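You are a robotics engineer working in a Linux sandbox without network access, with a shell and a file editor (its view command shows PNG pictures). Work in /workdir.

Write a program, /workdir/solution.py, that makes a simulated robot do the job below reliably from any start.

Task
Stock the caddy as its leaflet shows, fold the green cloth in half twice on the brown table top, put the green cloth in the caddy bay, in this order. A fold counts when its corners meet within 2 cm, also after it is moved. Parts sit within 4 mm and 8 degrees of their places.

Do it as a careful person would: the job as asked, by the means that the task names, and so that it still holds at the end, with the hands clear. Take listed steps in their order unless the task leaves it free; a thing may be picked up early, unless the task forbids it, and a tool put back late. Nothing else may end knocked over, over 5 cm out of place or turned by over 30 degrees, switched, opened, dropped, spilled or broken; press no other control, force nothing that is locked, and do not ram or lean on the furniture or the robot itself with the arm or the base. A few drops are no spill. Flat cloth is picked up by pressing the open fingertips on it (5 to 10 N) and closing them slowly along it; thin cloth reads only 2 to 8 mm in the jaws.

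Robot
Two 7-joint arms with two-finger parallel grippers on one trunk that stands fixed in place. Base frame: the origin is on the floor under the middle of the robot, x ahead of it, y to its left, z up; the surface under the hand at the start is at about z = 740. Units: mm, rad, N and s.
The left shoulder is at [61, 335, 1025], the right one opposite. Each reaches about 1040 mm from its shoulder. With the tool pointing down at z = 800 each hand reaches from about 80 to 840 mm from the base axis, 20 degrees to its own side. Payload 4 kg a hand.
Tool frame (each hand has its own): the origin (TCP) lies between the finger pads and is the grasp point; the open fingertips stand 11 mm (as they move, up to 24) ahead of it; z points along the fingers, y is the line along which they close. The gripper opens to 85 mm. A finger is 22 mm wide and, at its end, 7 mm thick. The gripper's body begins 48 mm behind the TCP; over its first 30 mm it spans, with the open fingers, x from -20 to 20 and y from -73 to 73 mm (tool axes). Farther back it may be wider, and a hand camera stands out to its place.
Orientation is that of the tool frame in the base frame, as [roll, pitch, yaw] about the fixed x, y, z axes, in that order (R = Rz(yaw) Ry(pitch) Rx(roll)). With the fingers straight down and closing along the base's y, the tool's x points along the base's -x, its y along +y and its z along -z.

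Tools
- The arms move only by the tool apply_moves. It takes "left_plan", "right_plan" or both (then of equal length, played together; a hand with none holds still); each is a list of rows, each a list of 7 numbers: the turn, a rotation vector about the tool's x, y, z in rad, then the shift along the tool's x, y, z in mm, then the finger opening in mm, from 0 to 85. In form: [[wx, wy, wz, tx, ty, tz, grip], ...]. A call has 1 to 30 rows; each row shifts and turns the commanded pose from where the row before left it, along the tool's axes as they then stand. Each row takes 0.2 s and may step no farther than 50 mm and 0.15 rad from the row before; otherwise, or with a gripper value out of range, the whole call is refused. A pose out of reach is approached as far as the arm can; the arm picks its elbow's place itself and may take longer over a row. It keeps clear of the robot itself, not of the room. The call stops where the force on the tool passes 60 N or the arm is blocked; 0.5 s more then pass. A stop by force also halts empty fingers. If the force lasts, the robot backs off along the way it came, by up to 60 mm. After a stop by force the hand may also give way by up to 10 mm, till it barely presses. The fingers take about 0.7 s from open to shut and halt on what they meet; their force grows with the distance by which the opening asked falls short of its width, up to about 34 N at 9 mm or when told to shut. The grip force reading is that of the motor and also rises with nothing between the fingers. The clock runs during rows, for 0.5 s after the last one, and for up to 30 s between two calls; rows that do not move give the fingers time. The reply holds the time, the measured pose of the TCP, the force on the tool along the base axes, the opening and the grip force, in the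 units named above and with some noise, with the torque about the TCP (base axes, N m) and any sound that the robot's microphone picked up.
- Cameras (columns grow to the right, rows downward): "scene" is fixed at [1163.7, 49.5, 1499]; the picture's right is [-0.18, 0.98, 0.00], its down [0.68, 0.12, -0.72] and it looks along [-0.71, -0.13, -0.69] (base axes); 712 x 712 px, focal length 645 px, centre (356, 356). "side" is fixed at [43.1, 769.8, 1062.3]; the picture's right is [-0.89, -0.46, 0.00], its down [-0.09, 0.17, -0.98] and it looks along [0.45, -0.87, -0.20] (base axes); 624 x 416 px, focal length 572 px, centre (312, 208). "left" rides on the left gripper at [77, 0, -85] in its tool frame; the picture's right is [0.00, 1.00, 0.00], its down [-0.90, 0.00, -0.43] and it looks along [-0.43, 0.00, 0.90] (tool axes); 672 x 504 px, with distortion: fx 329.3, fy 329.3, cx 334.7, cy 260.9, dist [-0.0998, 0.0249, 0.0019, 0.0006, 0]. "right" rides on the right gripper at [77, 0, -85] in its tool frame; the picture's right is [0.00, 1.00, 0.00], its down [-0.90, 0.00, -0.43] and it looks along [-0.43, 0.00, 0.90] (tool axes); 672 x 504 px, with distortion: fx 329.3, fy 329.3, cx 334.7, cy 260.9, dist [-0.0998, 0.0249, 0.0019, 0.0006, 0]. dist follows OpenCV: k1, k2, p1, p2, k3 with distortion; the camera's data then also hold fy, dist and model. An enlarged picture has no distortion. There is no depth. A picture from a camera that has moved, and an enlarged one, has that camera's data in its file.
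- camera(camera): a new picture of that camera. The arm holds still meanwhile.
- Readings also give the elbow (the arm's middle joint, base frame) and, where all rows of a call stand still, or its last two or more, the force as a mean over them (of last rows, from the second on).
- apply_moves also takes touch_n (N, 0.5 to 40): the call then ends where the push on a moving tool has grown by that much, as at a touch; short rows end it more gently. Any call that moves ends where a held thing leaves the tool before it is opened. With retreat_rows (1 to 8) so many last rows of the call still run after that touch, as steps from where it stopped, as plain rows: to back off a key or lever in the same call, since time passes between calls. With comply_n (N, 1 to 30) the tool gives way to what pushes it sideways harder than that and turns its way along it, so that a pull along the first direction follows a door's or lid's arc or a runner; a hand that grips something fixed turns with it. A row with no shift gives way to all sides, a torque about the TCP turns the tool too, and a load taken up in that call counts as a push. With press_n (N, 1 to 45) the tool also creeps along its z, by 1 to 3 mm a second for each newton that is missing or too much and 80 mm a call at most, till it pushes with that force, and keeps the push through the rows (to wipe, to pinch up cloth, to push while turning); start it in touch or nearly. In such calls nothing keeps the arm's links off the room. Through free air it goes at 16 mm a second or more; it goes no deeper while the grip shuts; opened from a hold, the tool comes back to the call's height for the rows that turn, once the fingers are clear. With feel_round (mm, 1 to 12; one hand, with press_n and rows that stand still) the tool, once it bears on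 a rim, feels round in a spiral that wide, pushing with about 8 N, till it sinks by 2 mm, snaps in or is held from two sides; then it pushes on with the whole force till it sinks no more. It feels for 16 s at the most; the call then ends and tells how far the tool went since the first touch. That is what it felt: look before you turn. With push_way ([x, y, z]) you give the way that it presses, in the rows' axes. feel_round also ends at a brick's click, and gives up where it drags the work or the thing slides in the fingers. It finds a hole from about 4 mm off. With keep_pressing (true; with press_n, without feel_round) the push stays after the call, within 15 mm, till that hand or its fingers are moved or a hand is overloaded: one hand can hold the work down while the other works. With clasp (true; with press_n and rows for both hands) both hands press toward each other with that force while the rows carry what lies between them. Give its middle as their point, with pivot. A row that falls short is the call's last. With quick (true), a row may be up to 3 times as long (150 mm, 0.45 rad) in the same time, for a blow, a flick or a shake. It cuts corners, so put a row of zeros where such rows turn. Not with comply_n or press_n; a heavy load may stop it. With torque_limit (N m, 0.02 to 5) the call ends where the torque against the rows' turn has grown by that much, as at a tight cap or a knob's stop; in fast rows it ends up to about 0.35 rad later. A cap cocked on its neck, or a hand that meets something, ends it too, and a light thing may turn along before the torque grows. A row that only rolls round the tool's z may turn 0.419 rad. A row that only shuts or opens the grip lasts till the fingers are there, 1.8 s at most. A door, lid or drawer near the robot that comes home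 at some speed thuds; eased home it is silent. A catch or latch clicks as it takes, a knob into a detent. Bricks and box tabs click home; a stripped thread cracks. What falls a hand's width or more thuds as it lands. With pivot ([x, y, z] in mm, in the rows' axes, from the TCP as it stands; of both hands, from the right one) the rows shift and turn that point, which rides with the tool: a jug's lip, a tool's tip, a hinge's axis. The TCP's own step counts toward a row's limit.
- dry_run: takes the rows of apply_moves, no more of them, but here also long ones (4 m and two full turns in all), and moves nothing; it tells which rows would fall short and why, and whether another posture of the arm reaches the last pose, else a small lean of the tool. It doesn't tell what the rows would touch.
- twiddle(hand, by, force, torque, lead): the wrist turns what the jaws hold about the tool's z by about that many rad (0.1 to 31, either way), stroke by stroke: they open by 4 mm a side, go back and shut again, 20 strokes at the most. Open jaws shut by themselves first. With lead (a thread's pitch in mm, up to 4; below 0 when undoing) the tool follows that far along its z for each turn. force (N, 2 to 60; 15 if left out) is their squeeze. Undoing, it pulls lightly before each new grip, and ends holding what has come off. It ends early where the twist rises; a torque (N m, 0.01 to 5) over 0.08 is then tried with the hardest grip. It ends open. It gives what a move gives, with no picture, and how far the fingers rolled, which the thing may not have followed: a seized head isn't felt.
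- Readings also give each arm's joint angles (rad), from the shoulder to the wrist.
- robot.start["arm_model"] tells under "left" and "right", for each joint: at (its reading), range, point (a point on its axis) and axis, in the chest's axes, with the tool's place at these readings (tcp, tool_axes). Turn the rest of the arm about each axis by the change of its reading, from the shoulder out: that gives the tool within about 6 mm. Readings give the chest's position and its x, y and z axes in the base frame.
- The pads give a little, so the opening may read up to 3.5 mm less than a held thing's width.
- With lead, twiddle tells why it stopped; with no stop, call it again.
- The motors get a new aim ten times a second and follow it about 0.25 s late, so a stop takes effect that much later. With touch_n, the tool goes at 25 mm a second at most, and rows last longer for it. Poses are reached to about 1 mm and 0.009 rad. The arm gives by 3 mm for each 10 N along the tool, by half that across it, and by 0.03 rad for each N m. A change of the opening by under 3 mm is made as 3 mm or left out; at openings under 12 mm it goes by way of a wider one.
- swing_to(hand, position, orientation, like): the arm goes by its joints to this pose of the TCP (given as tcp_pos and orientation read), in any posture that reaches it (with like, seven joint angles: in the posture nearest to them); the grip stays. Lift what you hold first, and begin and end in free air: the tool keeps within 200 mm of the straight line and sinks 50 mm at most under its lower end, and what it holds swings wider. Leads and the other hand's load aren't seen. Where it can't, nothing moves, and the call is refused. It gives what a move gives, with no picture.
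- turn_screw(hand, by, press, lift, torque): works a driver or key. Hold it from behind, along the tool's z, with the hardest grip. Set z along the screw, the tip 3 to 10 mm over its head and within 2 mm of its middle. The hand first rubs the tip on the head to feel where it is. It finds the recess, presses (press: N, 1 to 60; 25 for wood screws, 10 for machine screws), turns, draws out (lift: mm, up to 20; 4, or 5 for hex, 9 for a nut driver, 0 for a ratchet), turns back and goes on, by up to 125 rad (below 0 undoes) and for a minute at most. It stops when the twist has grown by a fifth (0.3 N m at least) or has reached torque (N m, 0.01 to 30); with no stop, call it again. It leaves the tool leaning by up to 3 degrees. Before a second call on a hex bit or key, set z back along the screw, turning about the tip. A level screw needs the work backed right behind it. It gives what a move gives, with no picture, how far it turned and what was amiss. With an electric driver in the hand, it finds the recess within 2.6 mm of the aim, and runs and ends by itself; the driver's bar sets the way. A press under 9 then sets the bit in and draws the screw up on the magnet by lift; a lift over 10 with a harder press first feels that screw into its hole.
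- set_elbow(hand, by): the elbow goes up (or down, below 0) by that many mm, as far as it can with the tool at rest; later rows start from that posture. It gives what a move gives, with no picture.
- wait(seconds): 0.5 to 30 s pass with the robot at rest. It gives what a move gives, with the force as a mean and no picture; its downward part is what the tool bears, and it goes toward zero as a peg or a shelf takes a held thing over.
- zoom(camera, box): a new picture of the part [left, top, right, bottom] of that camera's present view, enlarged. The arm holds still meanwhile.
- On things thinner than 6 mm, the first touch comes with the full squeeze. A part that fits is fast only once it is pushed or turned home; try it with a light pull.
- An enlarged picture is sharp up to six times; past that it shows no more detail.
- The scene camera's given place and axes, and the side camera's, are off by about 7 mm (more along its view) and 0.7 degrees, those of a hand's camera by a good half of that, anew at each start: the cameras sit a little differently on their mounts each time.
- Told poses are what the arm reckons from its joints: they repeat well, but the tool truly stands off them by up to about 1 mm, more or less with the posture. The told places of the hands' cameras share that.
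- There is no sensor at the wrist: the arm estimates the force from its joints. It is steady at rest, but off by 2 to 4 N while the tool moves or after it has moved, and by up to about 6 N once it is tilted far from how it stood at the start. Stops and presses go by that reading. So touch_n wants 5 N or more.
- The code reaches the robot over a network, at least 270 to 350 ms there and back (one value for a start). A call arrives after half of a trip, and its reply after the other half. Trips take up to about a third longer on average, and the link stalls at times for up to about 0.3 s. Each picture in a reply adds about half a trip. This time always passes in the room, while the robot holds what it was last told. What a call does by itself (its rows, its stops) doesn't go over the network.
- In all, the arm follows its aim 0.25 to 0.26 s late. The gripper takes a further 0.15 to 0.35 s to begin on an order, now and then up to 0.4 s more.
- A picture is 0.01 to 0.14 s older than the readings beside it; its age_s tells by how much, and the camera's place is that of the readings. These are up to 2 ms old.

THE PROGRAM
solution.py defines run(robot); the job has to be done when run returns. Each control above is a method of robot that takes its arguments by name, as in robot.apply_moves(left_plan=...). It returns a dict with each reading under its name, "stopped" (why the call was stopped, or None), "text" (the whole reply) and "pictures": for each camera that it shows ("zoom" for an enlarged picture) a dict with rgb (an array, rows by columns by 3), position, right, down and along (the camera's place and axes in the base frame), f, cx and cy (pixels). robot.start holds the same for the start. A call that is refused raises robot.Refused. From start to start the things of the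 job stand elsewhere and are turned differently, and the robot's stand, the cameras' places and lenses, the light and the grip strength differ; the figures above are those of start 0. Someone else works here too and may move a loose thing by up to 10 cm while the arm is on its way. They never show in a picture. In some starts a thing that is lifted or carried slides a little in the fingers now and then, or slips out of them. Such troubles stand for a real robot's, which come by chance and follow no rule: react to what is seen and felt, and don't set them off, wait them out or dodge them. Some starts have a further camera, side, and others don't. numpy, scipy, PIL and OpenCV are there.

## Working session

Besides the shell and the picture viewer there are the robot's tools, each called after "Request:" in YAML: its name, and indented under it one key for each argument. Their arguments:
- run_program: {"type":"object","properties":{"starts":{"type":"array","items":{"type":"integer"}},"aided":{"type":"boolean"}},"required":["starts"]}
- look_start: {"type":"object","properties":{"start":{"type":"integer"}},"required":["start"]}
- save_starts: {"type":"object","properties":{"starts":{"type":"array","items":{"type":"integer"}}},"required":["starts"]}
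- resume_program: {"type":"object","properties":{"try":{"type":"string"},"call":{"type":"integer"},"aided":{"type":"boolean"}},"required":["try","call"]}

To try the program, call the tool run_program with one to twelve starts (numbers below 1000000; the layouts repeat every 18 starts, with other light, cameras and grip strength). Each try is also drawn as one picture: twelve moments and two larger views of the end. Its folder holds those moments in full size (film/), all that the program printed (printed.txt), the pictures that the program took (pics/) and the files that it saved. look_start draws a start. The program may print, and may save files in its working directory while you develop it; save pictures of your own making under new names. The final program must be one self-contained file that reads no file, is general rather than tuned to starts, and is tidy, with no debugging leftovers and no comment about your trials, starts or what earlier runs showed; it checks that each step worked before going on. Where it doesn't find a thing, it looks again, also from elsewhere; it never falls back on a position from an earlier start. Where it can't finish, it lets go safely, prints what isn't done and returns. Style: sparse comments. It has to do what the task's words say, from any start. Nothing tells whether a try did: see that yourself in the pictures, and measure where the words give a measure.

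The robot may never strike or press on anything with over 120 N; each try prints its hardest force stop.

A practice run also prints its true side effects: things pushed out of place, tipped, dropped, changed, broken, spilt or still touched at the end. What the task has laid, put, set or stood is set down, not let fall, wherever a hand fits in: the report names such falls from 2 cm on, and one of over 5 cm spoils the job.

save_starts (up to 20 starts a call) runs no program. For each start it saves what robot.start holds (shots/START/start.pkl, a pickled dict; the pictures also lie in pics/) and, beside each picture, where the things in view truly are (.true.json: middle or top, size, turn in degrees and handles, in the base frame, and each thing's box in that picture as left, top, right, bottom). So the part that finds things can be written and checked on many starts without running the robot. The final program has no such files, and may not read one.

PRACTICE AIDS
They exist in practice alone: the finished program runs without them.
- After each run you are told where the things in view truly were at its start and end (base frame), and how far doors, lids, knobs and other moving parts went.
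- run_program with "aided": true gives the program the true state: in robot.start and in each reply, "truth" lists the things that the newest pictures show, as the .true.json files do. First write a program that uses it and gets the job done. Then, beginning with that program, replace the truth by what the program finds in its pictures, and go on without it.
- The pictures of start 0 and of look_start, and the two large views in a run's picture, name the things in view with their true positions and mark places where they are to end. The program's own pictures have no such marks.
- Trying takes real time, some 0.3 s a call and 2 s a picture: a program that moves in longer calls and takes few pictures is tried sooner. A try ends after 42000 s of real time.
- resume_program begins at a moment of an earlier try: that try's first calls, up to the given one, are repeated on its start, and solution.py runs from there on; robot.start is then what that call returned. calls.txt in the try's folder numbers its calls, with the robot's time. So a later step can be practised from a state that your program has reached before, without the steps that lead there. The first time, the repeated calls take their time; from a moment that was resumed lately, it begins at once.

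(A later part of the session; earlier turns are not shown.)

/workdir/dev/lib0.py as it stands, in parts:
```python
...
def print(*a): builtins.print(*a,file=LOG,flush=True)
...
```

Request:
run_program:
  starts: [112]
  aided: true

```text
start 112: the program ran to its end; ended at 47 s after 61 calls; force stops 0; side effects: none; picture: runs/019_start112/film.png
truly, at the start (base frame, mm): blue caddy middle [513.0, -364.0, 773.0], turned -91.0 degrees; filler tub middle [706.0, -126.0, 761.0], turned 80.0 degrees; roller sleeve middle [653.0, -205.0, 778.0], turned -27.0 degrees; stain bottle middle [496.0, -171.0, 773.0], turned 81.0 degrees; green cloth middle [586.0, 98.0, 741.0], its own corners [[415.0, -83.0, 741.0], [719.0, -98.0, 741.0], [746.0, 266.0, 741.0], [441.0, 281.0, 741.0]], 100% lying open; brown table top top [680.0, 175.0, 740.0], turned -90.0 degrees; caddy bay top [548.0, -365.0, 746.0], turned -91.0 degrees; white mailer right inner wall middle [490.0, 337.0, 741.0], turned to 0.0 degrees (shut 90.0, open 0.0); white mailer right wall top middle [490.0, 369.0, 741.0], turned to 0.0 degrees (shut 90.0, open 0.0); white mailer right outer wall middle [490.0, 402.0, 741.0], turned to -0.0 degrees (shut 90.0, open 0.0); white mailer right front ear middle [405.0, 410.0, 741.0], turned to -0.0 degrees (shut 90.0, open 0.0)
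truly, at the end (base frame, mm): blue caddy middle [513.0, -364.0, 773.0], turned -91.0 degrees; filler tub middle [706.0, -126.0, 761.0], turned 80.0 degrees; roller sleeve middle [653.0, -205.0, 778.0], turned -27.0 degrees; stain bottle middle [496.0, -171.0, 773.0], turned 81.0 degrees; green cloth middle [586.0, 98.0, 741.0], its own corners [[415.0, -83.0, 741.0], [719.0, -98.0, 741.0], [746.0, 266.0, 741.0], [441.0, 281.0, 741.0]], 100% lying open; brown table top top [680.0, 175.0, 740.0], turned -90.0 degrees; caddy bay top [548.0, -365.0, 746.0], turned -91.0 degrees; white mailer right inner wall middle [490.0, 337.0, 741.0], turned to 0.0 degrees (shut 90.0, open 0.0); white mailer right front ear middle [405.0, 410.0, 741.0], turned to -0.0 degrees (shut 90.0, open 0.0); white mailer right wall top middle [490.0, 369.0, 741.0], turned to 0.0 degrees (shut 90.0, open 0.0); white mailer right outer wall middle [490.0, 402.0, 741.0], turned to -0.0 degrees (shut 90.0, open 0.0); white mailer front wall middle [404.0, 520.0, 741.0], turned to 0.0 degrees (shut 90.0, open 0.0); white mailer middle [490.0, 520.0, 741.0], turned -90.0 degrees; white mailer right back ear middle [575.0, 410.0, 741.0], turned to 0.0 degrees (shut 90.0, open 0.0); white mailer back wall middle [576.0, 520.0, 741.0], turned to -0.0 degrees (shut 90.0, open 0.0); white mailer left back ear middle [575.0, 630.0, 741.0], turned to 0.0 degrees (shut 90.0, open 0.0)
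truly, parts that move: white mailer right inner wall turns from 90 (shut) to 0 (open) degrees: 0 at the start, 0 to 0 on the way, 0 at the end; white mailer right wall top turns from 90 (shut) to 0 (open) degrees: 0 at the start, 0 to 0 on the way, 0 at the end; white mailer right outer wall turns from 90 (shut) to 0 (open) degrees: -0 at the start, -0 to -0 on the way, -0 at the end; white mailer right front ear turns from 90 (shut) to 0 (open) degrees: -0 at the start, -0 to -0 on the way, -0 at the end; white mailer front wall turns from 90 (shut) to 0 (open) degrees: 0 at the start, 0 to 0 on the way, 0 at the end; white mailer back wall turns from 90 (shut) to 0 (open) degrees: -0 at the start, -0 to -0 on the way, -0 at the end; white mailer right back ear turns from 90 (shut) to 0 (open) degrees: 0 at the start, 0 to 0 on the way, 0 at the end; white mailer left back ear turns from 90 (shut) to 0 (open) degrees: 0 at the start, 0 to 0 on the way, 0 at the end
```

```bash
cd /workdir; d=$(ls -d runs/*_start112 | tail -1); echo $d; head -8 $d/log.txt | cut -c1-200; python3 - <<E
import re
for l in open('$d/log.txt'):
    if l.startswith('y'): print('\n'+l.strip(),end='')
    else:
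        m=re.search(r's (\S+) ',l[:8]); 
        if m: print('\n  s',m[1],end=' ')
        t=re.search(r'(\d\.\d+):(.*)',l); print(t[1], 'ok' if not re.search('short|fall|near|not',t[2]) else t[2][-60:],end=' | ')
E
ls $d/pics
```

```text
runs/019_start112
y 60 [ 0.8  0.6 -0.1  1.6  0.1  1.   0.6] [ 214.  -166.  1380.9]
 s 0 0.5:every row is in reach
    0.65:every row is in reach
    0.8:every row is in reach
    0.95:every row is in reach
    1.1:every row is in reach
    1.3:every row is in reach
 s 0.35 0.5:every row is in reach

y 60 [ 0.8  0.6 -0.1  1.6  0.1  1.   0.6] [ 214.  -166.  1380.9]
  s 0 0.5 ok | 0.65 ok | 0.8 ok | 0.95 ok | 1.1 ok | 1.3 ok | 
  s 0.35 0.5 ok | 0.65 ok | 0.8 ok | 0.95 ok | 1.1 ok | 1.3 ok | 
  s 0.7 0.5 ok | 0.65 t by 20.0 mm and 0.122 rad; no clear posture reaches the las | 0.8 t by 32.0 mm and 0.244 rad; no clear posture reaches the las | 0.95 t by 30.0 mm and 0.227 rad; no clear posture reaches the las | 1.1 hort by 32.0 mm and 0.279 rad; another posture of the arm re | 1.3 ok | 
y 160 [ 1.   0.7 -0.1  1.3  0.1  1.2  0.5] [ 222.   -99.1 1337.9]
  s 0 0.5 ok | 0.65 ok | 0.8 ok | 0.95 ok | 1.1 ok | 1.3 ok | 
  s 0.35 0.5 ok | 0.65 ok | 0.8 ok | 0.95 ok | 1.1 ok | 1.3 ok | 
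  s 0.7 0.5 ok | 0.65 ok | 0.8 ok | 0.95 ok | 1.1 ok | 1.3 ok | 
y 250 [ 1.1  0.9 -0.1  0.9  0.1  1.4  0.4] [ 227.2  -37.1 1276. ]
  s 0 0.5 ok | 0.65 ok | 0.8  mm and 0.157 rad; no clear posture reaches the last pose fr | 0.95  mm and 0.314 rad; no clear posture reaches the last pose fr | 1.1  mm and 0.436 rad; no clear posture reaches the last pose fr | 1.3 4.0 mm and 0.611 rad; no clear posture reaches the last pose | 
  s 0.35 0.5 ok | 0.65 ok | 0.8 ok | 0.95 ok | 1.1 ok | 1.3 ok | 
  s 0.7 0.5 ok | 0.65 ok | 0.8 ok | 0.95 ok | 1.1 ok | 1.3 ok | 000_left.json
000_left.png
000_right.json
000_right.png
000_scene.json
000_scene.png
000_side.json
000_side.png
067_scene.json
067_scene.png
068_side.json
068_side.png
```

```bash
cd /workdir; ls; ls src dev; wc -l src/*; cat dev/build.sh
```

```text
__pycache__
dev
pics
runs
shots
solution.py
src
start0
dev:
a.png
ab.py
b.png
build.sh
data.py
e1.py
e2.py
e3.py
e4.py
e5.py
e6.py
e7.py
geo.py
kin.py
left.png
lg.py
lib0.py
libx.py
mont.py
pm.py
pm2.py
right.png
scene0.png
scene1.png
shim.py
t1.py
t10.py
t11.py
t12.py
t13.py
t14.py
t15.py
t16.py
t17.py
t18.py
t19.py
t2.py
t20.py
t21.py
t22.py
t23.py
t24.py
t25.py
t26.py
t27.py
t28.py
t29.py
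t3.py
t30.py
t4.py
t5.py
t6.py
t7.py
t8.py
t9.py
tab.py
x1.py
x2.py
x3.py
x4.py
x5.py
x6.py

src:
a_head.py
b_view.py
c_caddy.py
d_parts.py
d_sheet.py
e_arm.py
f_stock.py
g_fold.py
   60 src/a_head.py
  132 src/b_view.py
  102 src/c_caddy.py
  154 src/d_parts.py
  109 src/d_sheet.py
  186 src/e_arm.py
  374 src/f_stock.py
  197 src/g_fold.py
 1314 total
#!/bin/bash
# build.sh exp.py : dev build
cd /workdir; cat src/[a-y]_*.py dev/shim.py "$@" > solution.py; python3 -m pyflakes solution.py 2>/dev/null | head; python3 -c "compile(open('solution.py').read(),'s','exec')"
```

```bash
cd /workdir; cat src/a_head.py src/e_arm.py
```

```text
"""Stocks the caddy, folds the green cloth twice and lays it in the caddy's bay."""
from itertools import product

import cv2
import numpy as np
from scipy.ndimage import maximum_filter1d
from scipy.optimize import least_squares
from scipy.spatial.transform import Rotation

X, Y, Z = np.eye(3)
TABLE = 740.0
HANDS = ('left', 'right')


class Failed(Exception):
    """The job cannot go on."""


class Mishap(Failed):
    """A step went wrong, and may be tried again."""


def at(p, z):
    return np.array([p[0], p[1], z], float)


def unit(v):
    return v / np.linalg.norm(v)


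def dist(p, q):
    return float(np.hypot(p[0] - q[0], p[1] - q[1]))


def heading(angle):
    return np.array([np.cos(angle), np.sin(angle), 0.0])


def angle_of(v):
    return float(np.arctan2(v[1], v[0]))


def wrap(angle, period=2 * np.pi):
    return (angle + period / 2) % period - period / 2


def rotation(vector):
    return cv2.Rodrigues(np.array(vector, float))[0]


def ring(n):
    a = np.arange(n) * 2 * np.pi / n
    return np.c_[np.cos(a), np.sin(a), 0 * a]


def tip_reach(grip):
    """How far the fingertips stand ahead of the TCP at this opening."""
    return float(np.interp(grip, [0, 15, 30, 40, 50, 55, 71, 85], [24, 23.9, 23.3, 22.1, 20.6, 19.8, 15.8, 11]))


# ---------------------------------------------------------------- the arms

DOWN = np.diag([-1.0, 1.0, -1.0])
LEVEL = np.zeros(3)
CRUISE = 895.0


def attitude(yaw, lean=LEVEL):
    """Tool axes: fingers down, turned by yaw, then tipped so that the hand's body leans along `lean` (rad)."""
    return rotation(np.cross(Z, lean)) @ rotation(yaw * Z) @ DOWN


def yaw_and_lean(axes):
    flat = at(-axes[:, 2], 0)
    lean = flat / max(np.linalg.norm(flat), 1e-9) * np.arctan2(np.linalg.norm(flat), -axes[2, 2])
    return angle_of((rotation(-np.cross(Z, lean)) @ axes @ DOWN)[:, 0]), lean


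class Arm:
    """One arm. A pose is [x, y, z, yaw, lean (3), grip]; waypoints are dicts that change some of it."""
    WRIST, REACH = 310.0, 716.0

    def __init__(self, rig, name):
        self.rig, self.name = rig, name
        self.model = rig.robot.start['arm_model'][name]
        self.chest = np.array(rig.reading['chest position'], float)
        self.shoulder = self.joints(self.model['at'])[2][1] + self.chest
        self.home = np.array([380, np.sign(self.shoulder[1]) * 480, 1020])
        self.mount, self.grip = np.zeros(6), 85.0

    def read(self, key):
        return np.array(self.rig.reading[f'{self.name}_{key}'], float)

    @property
    def position(self):
        return self.read('tcp_pos')

    @property
    def axes(self):
        return Rotation.from_euler('xyz', self.read('orientation')).as_matrix()

    @property
    def width(self):
        return float(self.read('grip_width'))

    def to_wrist(self, position, lean=LEVEL):
        return position - self.WRIST * attitude(0, lean)[:, 2] - self.shoulder

    def roll(self, position, yaw, lean=LEVEL):
        """The yaw counted from the arm's own plane. The last joint cannot pass 0."""
        return (yaw - angle_of(self.to_wrist(position, lean))) % (2 * np.pi)

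    def reaches(self, position, yaw, lean=LEVEL):
        return (np.linalg.norm(self.to_wrist(position, lean)) < self.REACH
                and 0.5 < self.roll(position, yaw, lean) < 2 * np.pi - 0.5)

    def pulled_in(self, position, lean=LEVEL):
        """The nearest place at this height that is well within reach."""
        wrist = self.to_wrist(position, lean)
        room = np.sqrt((self.REACH - 10) ** 2 - wrist[2] ** 2)
        return position - unit(at(wrist, 0)) * max(0, np.hypot(*wrist[:2]) - room)

    def pose(self):
        yaw, lean = yaw_and_lean(self.axes)
        return self.changed(np.r_[self.position, yaw, lean, self.grip], {})

    def changed(self, pose, waypoint):
        yaw, lean, grip = waypoint.get('yaw', pose[3]), waypoint.get('lean', pose[4:7]), waypoint.get('grip', pose[7])
        position = np.array(waypoint.get('to', pose[:3]), float) + waypoint.get('by', 0)
        if 'tip' in waypoint:
            position = waypoint['tip'] - attitude(yaw, lean)[:, 2] * tip_reach(grip)
        position[2] = waypoint.get('z', position[2])
        return np.r_[position, angle_of(self.to_wrist(position, lean)) + self.roll(position, yaw, lean), lean, grip]

    def go(self, *waypoints, **options):
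        return self.rig.go({self: waypoints}, **options)

    def joints(self, angles):
        """Tool place and axes, and the joints' points and axes, from the chest."""
        turn, shift, points, axes = np.eye(3), np.zeros(3), [], []
        for point, axis, change in zip(self.model['point'], self.model['axis'], np.subtract(angles, self.model['at'])):
            point, axis = np.array(point), unit(np.array(axis))
            points.append(turn @ point + shift)
            axes.append(turn @ axis)
            step = rotation(axis * change)
            shift, turn = turn @ (point - step @ point) + shift, turn @ step
        return (turn @ self.model['tcp'] + shift, turn @ np.array(self.model['tool_axes']).T,
                np.array(points), np.array(axes))

    def swing(self, position):
        """Goes there with the elbow straight up, the posture that `roll` and `reaches` reckon with."""
        goal = attitude(np.pi + np.sign(self.read('joint angles')[6]) * np.pi / 2)
        angles = np.array([np.sign(self.model['axis'][0][2]) * angle_of(self.to_wrist(position)), 0.7, 0, 1.4, 0, 1, 0])
        for _ in range(80):
            tcp, tool, points, axes = self.joints(angles)
            miss = np.r_[(position - self.chest - tcp) / 300, Rotation.from_matrix(goal @ tool.T).as_rotvec()]
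            jacobian = np.r_[np.cross(axes, tcp - points).T / 300, axes.T] * [1, 1, 0, 1, 1, 1, 1]
            step = jacobian.T @ np.linalg.solve(jacobian @ jacobian.T + 1e-3 * np.eye(6), miss)
            angles += step / max(1, abs(step).max() / 0.4)
        self.rig.call('swing_to', hand=self.name, position=position.tolist(), like=wrap(angles).tolist(),
                      orientation=Rotation.from_matrix(goal).as_euler('xyz').tolist())

    def look(self):
        picture = self.rig.robot.camera(camera=self.name)['pictures'][self.name]
        keep(self, picture)  #dev
        return View(picture, self.mount, self.width)

    def vantage(self, target, yaw, height):
        """Where the TCP goes for the camera to see the target from that high, clear of the fingers."""
        return self.pulled_in(at(target, TABLE + height - 85) + heading(yaw) * (77 - 0.2 * height))

    def fly(self, position, yaw, lean=LEVEL, **more):
        """Goes there over everything that stands on the table."""
        here, height = self.pose(), max(position[2], CRUISE)
        self.go(dict(to=self.pulled_in(at(here, max(here[2], CRUISE)), here[4:7])),
                dict(to=self.pulled_in(at(position, height), lean), yaw=yaw, lean=lean, **more), dict(to=position))

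    def look_at(self, target, yaw, height):
        position = self.vantage(target, yaw, height)
        roll = self.roll(position, yaw)
        self.fly(position, yaw + np.clip(roll, 0.55, 2 * np.pi - 0.55) - roll)
        return self.look()

    def park(self):
        self.fly(self.home, np.pi, grip=85)


class Rig:
    def __init__(self, robot):
        self.robot, self.reading = robot, robot.start
        self.left, self.right = Arm(self, 'left'), Arm(self, 'right')

    def start_views(self):
        mounts = {arm.name: arm.mount for arm in (self.left, self.right)}
        return [View(picture, mounts.get(name), 85 if name in mounts else None)
                for name, picture in self.robot.start['pictures'].items()]

    def fixed_views(self):
        """New pictures of the cameras that stand in the room."""
        return [View(self.robot.camera(camera=name)['pictures'][name])
                for name in self.robot.start['pictures'] if name not in HANDS]

    def call(self, control, **arguments):
        try:
            self.reading = getattr(self.robot, control)(**arguments)
        except self.robot.Refused as refusal:
            raise Failed(f'{control} was refused: {refusal}') from None
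        if self.reading['stopped']: note('STOP', self.reading['stopped'])  #dev
        return self.reading['stopped']

    def play(self, plans, **options):
        for arm, rows in plans.items():
            arm.grip = rows[-1][6]
        return self.call('apply_moves', **{f'{arm.name}_plan': np.array(rows, float).tolist()
                                           for arm, rows in plans.items()}, **options)

    def go(self, paths, step=45, turn=0.14, rest=0, **options):
        """Moves the arms together through their waypoints. With touch_n, tells whether a touch ended it."""
        poses = {arm: [arm.pose()] for arm in paths}
        for waypoints in zip(*paths.values()):
            legs = {arm: (poses[arm][-1], arm.changed(poses[arm][-1], w)) for arm, w in zip(paths, waypoints)}
            count = int(max(max(np.linalg.norm((b - a)[:3]) / step, np.linalg.norm((b - a)[3:7]) / turn)
                            for a, b in legs.values())) + 1
            for arm, (a, b) in legs.items():
                poses[arm] += [np.r_[p[:7], b[7]] for p in np.linspace(a, b, count + 1)[1:]]
        rows = {}
        for arm, path in poses.items():
            path += path[-1:] * rest
            frames = [attitude(p[3], p[4:7]) for p in path]
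            rows[arm] = [[*Rotation.from_matrix(f.T @ g).as_rotvec(), *f.T @ (q - p)[:3], q[7]]
                         for p, q, f, g in zip(path, path[1:], frames, frames[1:])]
        for first in range(0, len(path) - 1, 30):
            stopped = self.play({arm: rows[arm][first:first + 30] for arm in rows}, **options)
            if stopped and 'touch_n' in options:
                return True
            if stopped:
                raise Mishap(f'a move was stopped: {stopped}')
            for arm, path in poses.items():
                goal = path[min(first + 30, len(path) - 1)]
                turned = Rotation.from_matrix(arm.axes.T @ attitude(goal[3], goal[4:7])).magnitude()
                if np.linalg.norm(arm.position - goal[:3]) > 15 or turned > 0.1:
                    note('SHORT', goal, self.reading['text'])  #dev
                    raise Mishap(f'the {arm.name} hand fell short of a pose')
        return False
```

```bash
cd /workdir; cat src/g_fold.py; cat src/d_sheet.py
```

```text
# ---------------------------------------------------------------- folding

class Folding:
    """Folds the cloth beside the caddy. `away` and `left` are the caddy's axes, as the robot faces them."""

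    def __init__(self, rig, caddy):
        self.rig, self.caddy = rig, caddy
        self.turn = wrap(caddy.pose[2], np.pi)
        self.away, self.left = heading(self.turn), heading(self.turn + np.pi / 2)

    def point(self, away, left, z):
        """A point counted from the middle of the bay."""
        return at(self.caddy.bay + away * self.away + left * self.left, z)

    def pinch(self, arms, opening, force=7, still=None, drop=0):
        """Presses the open fingertips on the cloth and closes them along it.

        The finger toward `still` stays put; the other, already lower by `drop`, keeps that much lower."""
        self.rig.play({arm: [[0] * 6 + [opening]] * 3 for arm in arms}, press_n=force)
        widths = [*np.linspace(opening, 12, int((opening - 12) / 6) + 2), 0]
        plans = {}
        for arm in arms:
            side = 0 if still is None else np.sign(arm.axes[:, 1] @ still)
            plans[arm] = []
            for a, b in zip(widths, widths[1:]):
                turn = side * drop * (1 / (max(a, 12) + 7) - 1 / (max(b, 12) + 7)) * X
                shift = [0, side * a / 2, tip_reach(a) - 0.01] - rotation(turn) @ [0, side * b / 2, tip_reach(b)]
                plans[arm].append([*turn, *shift, b])
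            plans[arm] += [[0] * 7] * 3
        self.rig.play(plans, press_n=force)
        for a in arms: note('pinch', a.name, a.position, 'F', a.read('contact_force'), 'w', a.width, a.read('finger_force'))  #dev
        self.rig.play({arm: [[0, 0, 0, 0, 0, -force, 0]] for arm in arms})
        for a in arms: note('  eased', a.position, a.read('contact_force'))  #dev

    def survey(self, place):
        """Pictures of the flat cloth from three sides set the left camera's mount. Gives a Sheet and the corners."""
        arm = self.rig.left
        for _ in range(4):
            view = arm.look_at(place, np.pi, 470)
            seen = spot_cloth([view])
            seen = spot_cloth(self.rig.fixed_views()) if seen is None else seen
            if seen is None or dist(seen, place) > 45:
                place = place + 120 * Y if seen is None else seen
                continue
            sheet = Sheet(view, seen)
            views = [arm.look_at(sheet.centre, sheet.turn() + k * np.pi / 2, 470) for k in (1, 3)]
            corners = calibrate_on_cloth([sheet] + [Sheet(v, seen) for v in views], arm.mount)
            note('cloth', corners is not None and (corners - true_corners(self.rig))[:, :2].ravel(), arm.mount * [1, 1, 1, 57, 57, 57])  #dev
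            if corners is not None:
                return Sheet(view, seen), corners
        raise Failed('the cloth was not found lying flat')

    def plan_first_fold(self, grips, front):
        """Where the crease is laid, and how far the right hand must lean out: within reach, and in line with the bay."""
        left, right = self.rig.left, self.rig.right
        across, half = unit(grips[left] - grips[right]), dist(*grips.values()) / 2
        options = []
        for out in np.arange(0, 0.61, 0.1):
            if not right.reaches(at(grips[right], 800), angle_of(-across), -out * across):
                continue
            for away in range(-20, -260, -10):
                for side in range(340, 450, 20):
                    crease = self.point(away, side, 0)
                    start, lean = at(crease + 215 * self.away, 925), -0.25 * self.away
                    if (crease[0] - half * abs(self.left[0]) > front
                            and right.reaches(start - half * self.left, self.turn - np.pi / 2, lean - out * self.left)
                            and left.reaches(start + half * self.left, self.turn - np.pi / 2, lean)
                            and left.reaches(self.point(away + 90, side - 170, 830), np.pi)
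                            and right.reaches(self.point(away + 130, side - 15, 835), np.pi, -0.2 * self.left)):
                        options.append((-abs(away + 85) - 600 * out - abs(side - 360), out, crease))
        if not options:
            raise Failed('there is no room within reach to fold the cloth')
        return max(options, key=lambda o: o[0])[1:]

    def first_fold(self, sheet, corners):
        """Both hands pinch the middle line, lift it till the halves hang together and lay them down toward the robot."""
        rig, left, right = self.rig, self.rig.left, self.rig.right
        ends = {left: corners[2:].mean(0), right: corners[:2].mean(0)}
        across, sides = unit(ends[left] - ends[right]), {left: 1, right: -1}
        grips = {arm: sheet.edge(corners.mean(0), s * across) - 32 * s * across for arm, s in sides.items()}
        front = min(corners[:, 0].min(), self.caddy.centre[0] - Caddy.HALF[0]) + 15
        out, crease = self.plan_first_fold(grips, front)
        outs, half = {left: 0, right: -out}, dist(*grips.values()) / 2
        note('plan', out, (crease - self.caddy.bay) @ rotation(self.turn * Z), crease, front)  #dev
        for arm in sides:
            lean = outs[arm] * across
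            arm.fly(arm.pulled_in(at(grips[arm], 860) + 100 * lean, lean), angle_of(-across), lean, grip=45)
        if not all(sheet.unmoved(arm.look(), grips[arm]) for arm in sides):
            raise Mishap('the cloth is not where it was')
        rig.go({arm: [dict(tip=at(grips[arm], z + 11 * abs(outs[arm]))) for z in (770, 745)] for arm in sides})
        self.pinch(sides, 45)
        rig.go({arm: [dict(by=28 * Z)] for arm in sides}, step=25)

        def lay(away, z):
            return {arm: dict(tip=at(crease + away * self.away + s * (half - 11 * abs(outs[arm])) * self.left, z),
                              yaw=self.turn - np.pi / 2, lean=outs[arm] * self.left - 0.25 * self.away)
                    for arm, s in sides.items()}

        path = [lay(*p) for p in ((215, 900), (215, 890), (170, 868), (135, 852), (66, 793), (0, 744))]
        rig.go({arm: [poses[arm] for poses in path] for arm in sides}, step=20)
        rig.go({arm: [dict(grip=25)] for arm in sides})
        rig.go({arm: [dict(by=35 * Z - 12 * self.away), dict(by=60 * Z)] for arm in sides}, step=35)
        gaps(rig, 'fold1')  #dev
        right.park()
        return crease + 76 * self.away

    def measure(self, arm, place, height):
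        """The folded cloth's outline and corners, from above."""
        for _ in range(3):
            sheet = Sheet(arm.look_at(place, self.turn + np.pi, height), place, TABLE + 4)
            corners = sheet.corners(self.turn)
            if np.isfinite(corners).all():
                return sheet, corners
            place, height = sheet.centre, height + 40
        raise Mishap('the cloth is partly hidden')

    def take_end(self, place, inset, opening, lean, drop, force):
        arm = self.rig.left
        arm.go(dict(grip=85))
        sheet, corners = self.measure(arm, place, 320)
        note('strip', sheet.area, (corners - true_corners(self.rig)[[0, 0, 2, 2]])[:, :2].ravel())  #dev
        across = unit(corners[2] - corners[1])
        inward = np.cross(Z, across)
        middle = (corners[1] + corners[2]) / 2 + 62 * inward
        held = sheet.edge(middle, -across) + inset * across
        flap, start = dist(held, middle), held - opening / 2 * across
        note('  flap', flap, 'old', dist(corners[1], corners[2]) / 2 - 49.5)  #dev
        arm.fly(at(start, 830), angle_of(inward), grip=opening)
        arm.go(dict(tip=at(start, 749), lean=-(lean + drop / (opening + 7)) * across))
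        self.pinch([arm], opening, force, across, drop)
        gaps(self.rig, 'pinched')  #dev
        return middle, flap, across

    def second_fold(self, place, *how):
        """The left hand takes both layers at the strip's right end and turns them over onto the left end."""
        arm = self.rig.left
        middle, flap, across = self.take_end(place, *how)
        arc = ((-0.9, 27, -0.05), (-0.55, 82, 0), (-0.15, 118, 0), (0.15, 118, 0.24), (0.6, 75, 0.48), (0.92, 27, 0.6),
               (1, 14, 0.6))
        arm.go(*[dict(tip=at(middle + s * flap * across, 743 + z), lean=tilt * across) for s, z, tilt in arc], step=20)
        arm.go(dict(grip=20))
        arm.go(dict(by=35 * across + 15 * Z), dict(by=10 * across + 100 * Z), step=15)
        gaps(self.rig, 'fold2')  #dev
        return middle + 14 * np.cross(Z, across) + 91 * across

    def stow(self, sheet, inset=22, opening=40, side=0.55, half=52, drag=0):
        """Both hands pinch the last crease, lift the pile, turn it along the bay and lay it down toward the robot."""
        rig, left, right = self.rig, self.rig.left, self.rig.right
        turn = self.turn + wrap(sheet.turn() - self.turn, np.pi / 2)
        along, inward = heading(turn), heading(turn + np.pi / 2)
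        outs = {left: -side, right: 0}
        edges = {arm: sheet.edge(sheet.centre + s * half * along, -inward) for arm, s in ((left, -1), (right, 1))}
        starts = {arm: edges[arm] + (inset - opening / 2 + 1) * inward - 11 * outs[arm] * along for arm in outs}
        leans = {arm: yaw_and_lean(rotation(0.2 * along) @ attitude(turn + np.pi, outs[arm] * along)) for arm in outs}
        for arm in outs:
            arm.fly(at(starts[arm], 835) + 140 * outs[arm] * along - 15 * inward, *leans[arm], grip=opening)
        if not sheet.unmoved(right.look(), edges[right]):
            note('MOVED?')  #dev
        rig.go({arm: [dict(tip=at(starts[arm], z + 11 * abs(outs[arm]))) for z in (790, 756)] for arm in outs})
        self.pinch(outs, opening, 10, inward)
        gaps(rig, 'Apinch')  #dev
        left.look()  #dev
        tips = {arm: arm.position + tip_reach(0) * arm.axes[:, 2] for arm in outs}
        middle, frames = (tips[left] + tips[right]) / 2, {arm: arm.axes for arm in outs}
        note('  tips', *tips.values())  #dev

        def hold(place, angle, tilt):
            turning = rotation(angle * Z) @ rotation((tilt - 0.2) * along)
            return {arm: dict(zip(('yaw', 'lean'), yaw_and_lean(turning @ frames[arm])),
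                              tip=place + turning @ (tips[arm] - middle)) for arm in outs}

        def reached(poses):
            return all(arm.reaches(arm.changed(arm.pose(), pose)[:3], pose['yaw'], pose['lean'])
                       for arm, pose in poses.items())

        def follow(path, **options):
            rig.go({arm: [poses[arm] for poses in path] for arm in outs}, **options)

        quarter, entry = wrap(self.turn - turn) - np.pi / 2, self.point(50, 60, 945)
        tilt = next((t for t in np.arange(0.2, 0.7, 0.05) if reached(hold(self.point(103, 0, 925), quarter, t))), 0.7)
        note('  tilt', round(tilt, 2))  #dev
        way = at(entry - middle, 0)
        path = [hold(middle + 25 * Z, 0, 0.25), hold(at(middle + 0.1 * way, 860), 0, 0.4)]
        path += [hold(at(middle + (0.25 + 0.75 * s) * way, 945), min(1.4 * s, 1) * quarter, 0.4 + s * (tilt - 0.4))
                 for s in np.linspace(0, 1, 8)]
        follow(path[:3], step=20); gaps(rig, 'hung'); note('  widths', left.width, right.width)  #dev
        follow(path[3:] + [hold(self.point(70, 0, 943), quarter, tilt), hold(self.point(103, 0, 925), quarter, tilt)],
               step=20, turn=0.08, rest=3)
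        gaps(rig, 'over'); note('  own', self.caddy.own(true_corners(rig)).ravel()); peek(rig, self.point(0, 0, 820), 230)  #dev
        lay = (((103, 915, 1), (75, 903, 0.9), (40, 888, 0.75), (-20, 840, 0.4), (-58, 792, 0.15), (-75, 760, 0)),
               ((103, 915, 1), (75, 893, 0.9), (35, 862, 0.75), (-20, 812, 0.4), (-55, 780, 0.15), (-75, 760, 0)))[drag]
        follow([hold(self.point(away, 0, z), quarter, share * tilt) for away, z, share in lay], step=15)
        gaps(rig, 'laid')  #dev
        rig.go({arm: [dict(grip=16)] for arm in outs})
        rig.go({arm: [dict(by=45 * Z), dict(by=60 * Z + 30 * self.away)] for arm in outs}, step=25)
        gaps(rig, 'bay')  #dev
        left.park()
# ---------------------------------------------------------------- the cloth

CLOTH = np.array([305.0, 365.0])


def disc(radius):
    return cv2.getStructuringElement(cv2.MORPH_ELLIPSE, (2 * radius + 1,) * 2)


def largest(mask):
    """The mask's largest patch, without holes."""
    contours = cv2.findContours(mask.astype(np.uint8), cv2.RETR_EXTERNAL, cv2.CHAIN_APPROX_NONE)[0]
    patch = np.zeros(mask.shape, np.uint8)
    return cv2.drawContours(patch, [max(contours, key=cv2.contourArea)], -1, 1, -1) if contours else patch


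def spot_cloth(views):
    """The middle of the green that the pictures show on the table, or None."""
    cells = grid((280, -600), (1000, 750), 4, TABLE)
    green = sum(v.sample(cells, v.tone('green')) * v.shows(cells) for v in views) > 0.5
    patch = cells[largest(cv2.morphologyEx(green.astype(np.uint8), cv2.MORPH_CLOSE, disc(2))) > 0]
    return patch.mean(0) if len(patch) > 300 else None


class Sheet:
    """The cloth's outline in one picture, laid on the height z: a point for each square millimetre."""

    def __init__(self, view, around, z=TABLE + 1.5):
        cells = grid(around - 380, around + 380, 1, z)
        shown = view.shows(cells)
        green = (view.sample(cells, view.tone('green')) > 0.5) & shown
        green = largest(cv2.morphologyEx(cv2.morphologyEx(green.astype(np.uint8), cv2.MORPH_CLOSE, disc(5)),
                                         cv2.MORPH_OPEN, disc(2)))
        if green.sum() < 3000:
            raise Failed('the cloth is not in view')
        # A pale stripe may run along the edge; it is less red than the table.
        red, near = view.sample(cells, view.hues[0]), cv2.dilate(green, disc(6)) > 0
        table = np.percentile(red[(cv2.dilate(green, disc(14)) > 0) & ~near & shown], 70)
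        pale = (red < table - 0.17) & (view.sample(cells, view.hues[1]) < 0.05) & near & shown
        self.view, self.cells, self.mask = view, cells, largest(pale | (green > 0))
        self.points = cells[self.mask > 0]
        self.centre, self.area = self.points.mean(0), len(self.points)

    def edge(self, origin, way):
        """Where the line from the origin along `way` leaves the cloth."""
        offsets = self.points - origin
        along = (offsets @ way)[abs(offsets @ np.cross(Z, way)) < 8]
        if len(along) < 200:
            raise Failed('the cloth lies oddly')
        return origin + way * (np.sort(along)[-48:].mean() + 1.5)

    def unmoved(self, view, near):
        """Whether a later picture shows the outline still in its place round that point."""
        close = (np.linalg.norm((self.cells - near)[..., :2], axis=-1) < 170) & view.shows(self.cells)
        green = view.sample(self.cells, view.tone('green'))
        inner, outer = (change(self.mask, disc(8)) != change(self.mask, disc(20)) for change in (cv2.erode, cv2.dilate))
        note('  unmoved', (inner & close).sum(), green[inner & close].mean(), green[outer & close].mean())  #dev
        return green[inner & close].sum() > 0.8 * (inner & close).sum() > 400 and green[outer & close].mean() < 0.1

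    def turn(self):
        """The direction of the sides that run most nearly away from the robot."""
        return wrap(np.radians(cv2.minAreaRect(self.points[:, :2].astype(np.float32))[2]), np.pi / 2)

    def corners(self, turn):
        """Near right, far right, far left and near left; NaN for one that is hidden."""
        found = []
        for way in (heading(turn + np.pi / 4 * k) for k in (-3, -1, 1, 3)):
            corner = self.points[np.argpartition(self.points @ way, -100)[-100:]].mean(0) + 6 * way
            found.append(corner if self.view.shows(corner + 9 * ring(8)).all() else np.full(3, np.nan))
        return np.array(found)


def sound_corners(corners):
    """The flat cloth's corners, with one that is hidden or rucked up rebuilt from the rest. None if they don't fit."""
    sides = np.roll(corners, -1, 0) - corners
    misfit = np.nan_to_num(abs(np.linalg.norm(sides, axis=1) - np.tile(CLOTH, 2)), nan=99)
    if np.all(misfit < 9):
        return corners
    loose = [k for k in range(4) if misfit[k - 3] < 9 and misfit[k - 2] < 9]
    if not loose:
        return None
    k, corners = min(loose, key=lambda k: abs(sides[k - 3] @ sides[k - 2])), corners.copy()
    corners[k] = corners[k - 1] + corners[k - 3] - corners[k - 2]
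    return corners


def calibrate_on_cloth(sheets, mount):
    """Sets the camera's `mount` so that its pictures of the flat cloth agree. Gives the corners, or None."""
    turn = sheets[0].turn()
    rays = [s.view.local(s.corners(turn)) for s in sheets]

    def lifted(x):
        seen = np.array([s.view.lift(r, TABLE + 1.5, x) for s, r in zip(sheets, rays)])
        return seen, np.nansum(seen, 0) / np.where(np.isfinite(seen).any(0), np.isfinite(seen).sum(0), np.nan)

    def misses(x):
        seen, corners = lifted(x)
        sides = np.linalg.norm(corners - np.roll(corners, -1, 0), axis=1) - np.tile(CLOTH, 2)
        return np.nan_to_num(np.r_[(seen - corners)[..., :2].ravel(), sides, x / MOUNT_SPREAD * 0.7])

    x = least_squares(misses, mount, loss='soft_l1', x_scale=MOUNT_SPREAD).x
    fit = least_squares(misses, x, loss='cauchy', x_scale=MOUNT_SPREAD)
    seen, corners = lifted(fit.x)
    if (np.linalg.norm(seen - corners, axis=-1) < 3).sum() < 8:
        return None
    mount[:] = fit.x
    return sound_corners(corners)
```

```bash
cd /workdir; cat dev/shim.py; cat dev/x5.py; cat dev/x6.py
```

```text
# ---- dev shim
import builtins, time, pickle
np.set_printoptions(precision=1, suppress=True, linewidth=200)
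LOG = open('log.txt', 'w'); T0 = time.time(); KEPT = []; _TR = {}
def note(*a): builtins.print(*a, file=LOG, flush=True)
def TRUTH(rig):
    for t in rig.reading.get('truth') or []: _TR[t['name']] = t
    return _TR
def keep(arm, picture):
    KEPT.append(dict(hand=arm.name, pic={k: v for k, v in picture.items() if k != 'rgb'}, mount=arm.mount.copy(), width=arm.width,
                     pos=arm.position, axes=arm.axes, time=arm.rig.reading['time_s'], truth={k: v for k, v in TRUTH(arm.rig).items() if 'mailer' not in k}))
    pickle.dump(KEPT, open('kept.pkl', 'wb'))
def told(rig, part, foot, tag):
    t = TRUTH(rig).get(part.name)
    if t: note('  ', tag, part.name[:6], 'pic', len(KEPT) - 1, 'err', None if foot is None else foot + part.axis * part.height / 2 - t['centre'], 'tilt', t.get('tilt'), 't', rig.reading['time_s'])
LAY={0: [440, 133, 1047], 1: [513, 178, 1006], 2: [452, 84, 1089], 3: [518, 167, 1016], 4: [451, 91, 1085], 5: [507, 197, 997], 6: [376, 18, 991], 7: [498, 218, 982], 8: [450, 91, 1073], 9: [456, 56, 983], 10: [453, 77, 1071], 11: [376, -6, 1084], 12: [534, 100, 1018], 13: [375, 29, 1032], 14: [512, 181, 1012], 15: [432, 159, 1090], 16: [453, 82, 1039], 17: [376, 10, 1022]}
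def layout(robot):
    p=np.array(robot.start['left_tcp_pos']); return min(LAY,key=lambda k:np.linalg.norm(p-LAY[k]))
def true_corners(rig): return np.array(TRUTH(rig)['green cloth']['own_corners'])
def gaps(rig, tag):
    if 'green cloth' not in TRUTH(rig): return note(tag, 't', rig.reading['time_s'])
    C = true_corners(rig); t = TRUTH(rig)['green cloth']
    note(tag, C.astype(int).tolist(), np.array([np.linalg.norm(C[i]-C[j]) for i, j in [(0,1),(3,2),(0,3),(1,2),(0,2),(1,3)]]).round().astype(int), t['top_z'], t['lies_open'], 't', rig.reading['time_s'], 'wall', round(time.time()-T0))
def peek(rig, P, half=170, cam='scene'):
    pic = rig.robot.start['pictures'].get(cam)
    if pic is None: return
    v = View(pic); u = v.project(P); k = half * v.focal[0] / v.local(P)[2]; H, W = pic['rgb'].shape[:2]
    box = [int(max(0, u[0]-k)), int(max(0, u[1]-k)), int(min(W, u[0]+k)), int(min(H, u[1]+k))]
    if box[2] - box[0] > 20 and box[3] - box[1] > 20: rig.robot.zoom(camera=cam, box=box)
CAD = {0:(570,-308),1:(617,-214),2:(559,-338),3:(586,-272),4:(513,-364),5:(610,-221),6:(521,-358),7:(538,-224),8:(556,-333),9:(604,-321),10:(553,-318),11:(550,-361),12:(587,-319),13:(600,-366),14:(668,-265),15:(571,-253),16:(568,-298),17:(545,-367)}
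def layout(rig): return min(CAD, key=lambda k: dist(CAD[k], TRUTH(rig)['blue caddy']['centre']))
LAYS = [0, 1, 2, 4, 5, 6, 8, 9, 11, 13, 14, 15]
DROP = dict(at=None)
_play = Rig.play
def play(self, plans, **options):
    import inspect
    if DROP['at'] is not None and 'carry' in [f.function for f in inspect.stack()[:5]]:
        rows = plans[self.right]; k = min(len(rows) - 1, int(DROP['at'] * len(rows))); DROP['at'] = None
        plans = {self.right: rows[:k] + [[*r[:6], min(85, r[6] + 30)] for r in rows[k:]]}; note('DROP at row', k, 'of', len(rows))
    return _play(self, plans, **options)
Rig.play = play

def smooth(job, arm, corner, tag, floor, heights):
    n, u = job.away, job.left; yaw = job.turn + 1.5 * np.pi
    W = lambda a, b, z: dict(tip=at(corner - a * n - b * u, floor + z))
    for z in heights:
        arm.go(dict(z=max(830, arm.position[2])), dict(W(45, 100, 50), yaw=yaw, lean=LEVEL, grip=42), W(45, 100, z + 5), step=30)
        arm.go(W(45, 95, z), W(45, 16, z), W(45, 14, 45), step=12); gaps(job.rig, tag + str(z))

def run(robot):
    rig = Rig(robot); L, R = rig.left, rig.right
    k = layout(rig); n = LAYS.index(k); drops = {(2, 1, 2, 1, 0, 2)[n // 2]: (.55, .75, .65)[n // 2 % 3]} if n % 2 else {}
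    f2 = (*((41, 62), (48, 68), (56, 76))[n % 3], .04, 0, 10)
    st = (*((22, 40), (30, 48))[n // 3 % 2], .55, 52, n // 6)
    note('VAR', k, drops, f2, st)
    try:
        place = spot_cloth(rig.start_views())
        L.swing(L.home)
        job = Stocking(rig); job.survey()
        for i, p in enumerate(job.parts):
            DROP['at'] = drops.get(i)
            try: job.stock(p)
            except Failed as e:
                import traceback; note('ERR', repr(e), traceback.format_exc()); rig.fixed_views()
        note('stocked t', rig.reading['time_s'], 'wall', round(time.time() - T0))
        R.park()
        job = Folding(rig, job.caddy)
        place = job.first_fold(*job.survey(place))
        place = job.second_fold(place, *f2)
        corner = place + 76 * job.away + 91 * job.left
        smooth(job, L, corner, 'S', 740, (13,))
        L.go(dict(grip=85))
        sheet, C = job.measure(L, place, 300); note('pile', sheet.area, C[:, :2].ravel(), corner)
        job.stow(sheet, *st)
        R.go(dict(grip=85)); sheet, C = job.measure(R, job.caddy.bay, 300); note('inbay', sheet.area, job.caddy.own(C)[:, :2].ravel())
    except Exception as e:
        import traceback; note('ERR', repr(e), traceback.format_exc()); rig.fixed_views()
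def run(robot):
    rig = Rig(robot); L, R = rig.left, rig.right
    L.swing(L.home); R.swing(np.array([450, -250, 1000.]))
    for y in (60, 160, 250):
        R.fly(np.array([345, y, 900.]), 1.5 * np.pi, grip=60)
        note('y', y, R.read('joint angles'), R.read('elbow'))
        for s in (0, 0.35, 0.7):
            out = []
            for t in (0.5, 0.65, 0.8, 0.95, 1.1, 1.3):
                A = rotation(-t * Y) @ rotation(s * X) @ attitude(1.5 * np.pi)
                p = np.array([330, y, 745.]) - 24 * A[:, 2]; f = R.axes
                r = robot.dry_run(right_plan=[[*Rotation.from_matrix(f.T @ A).as_rotvec(), *f.T @ (p - R.position), 60]])
                out.append(f'{t}:' + ' '.join(r['text'].split())[:150])
            note(' s', s, '\n    '.join(out))
    rig.fixed_views()
```

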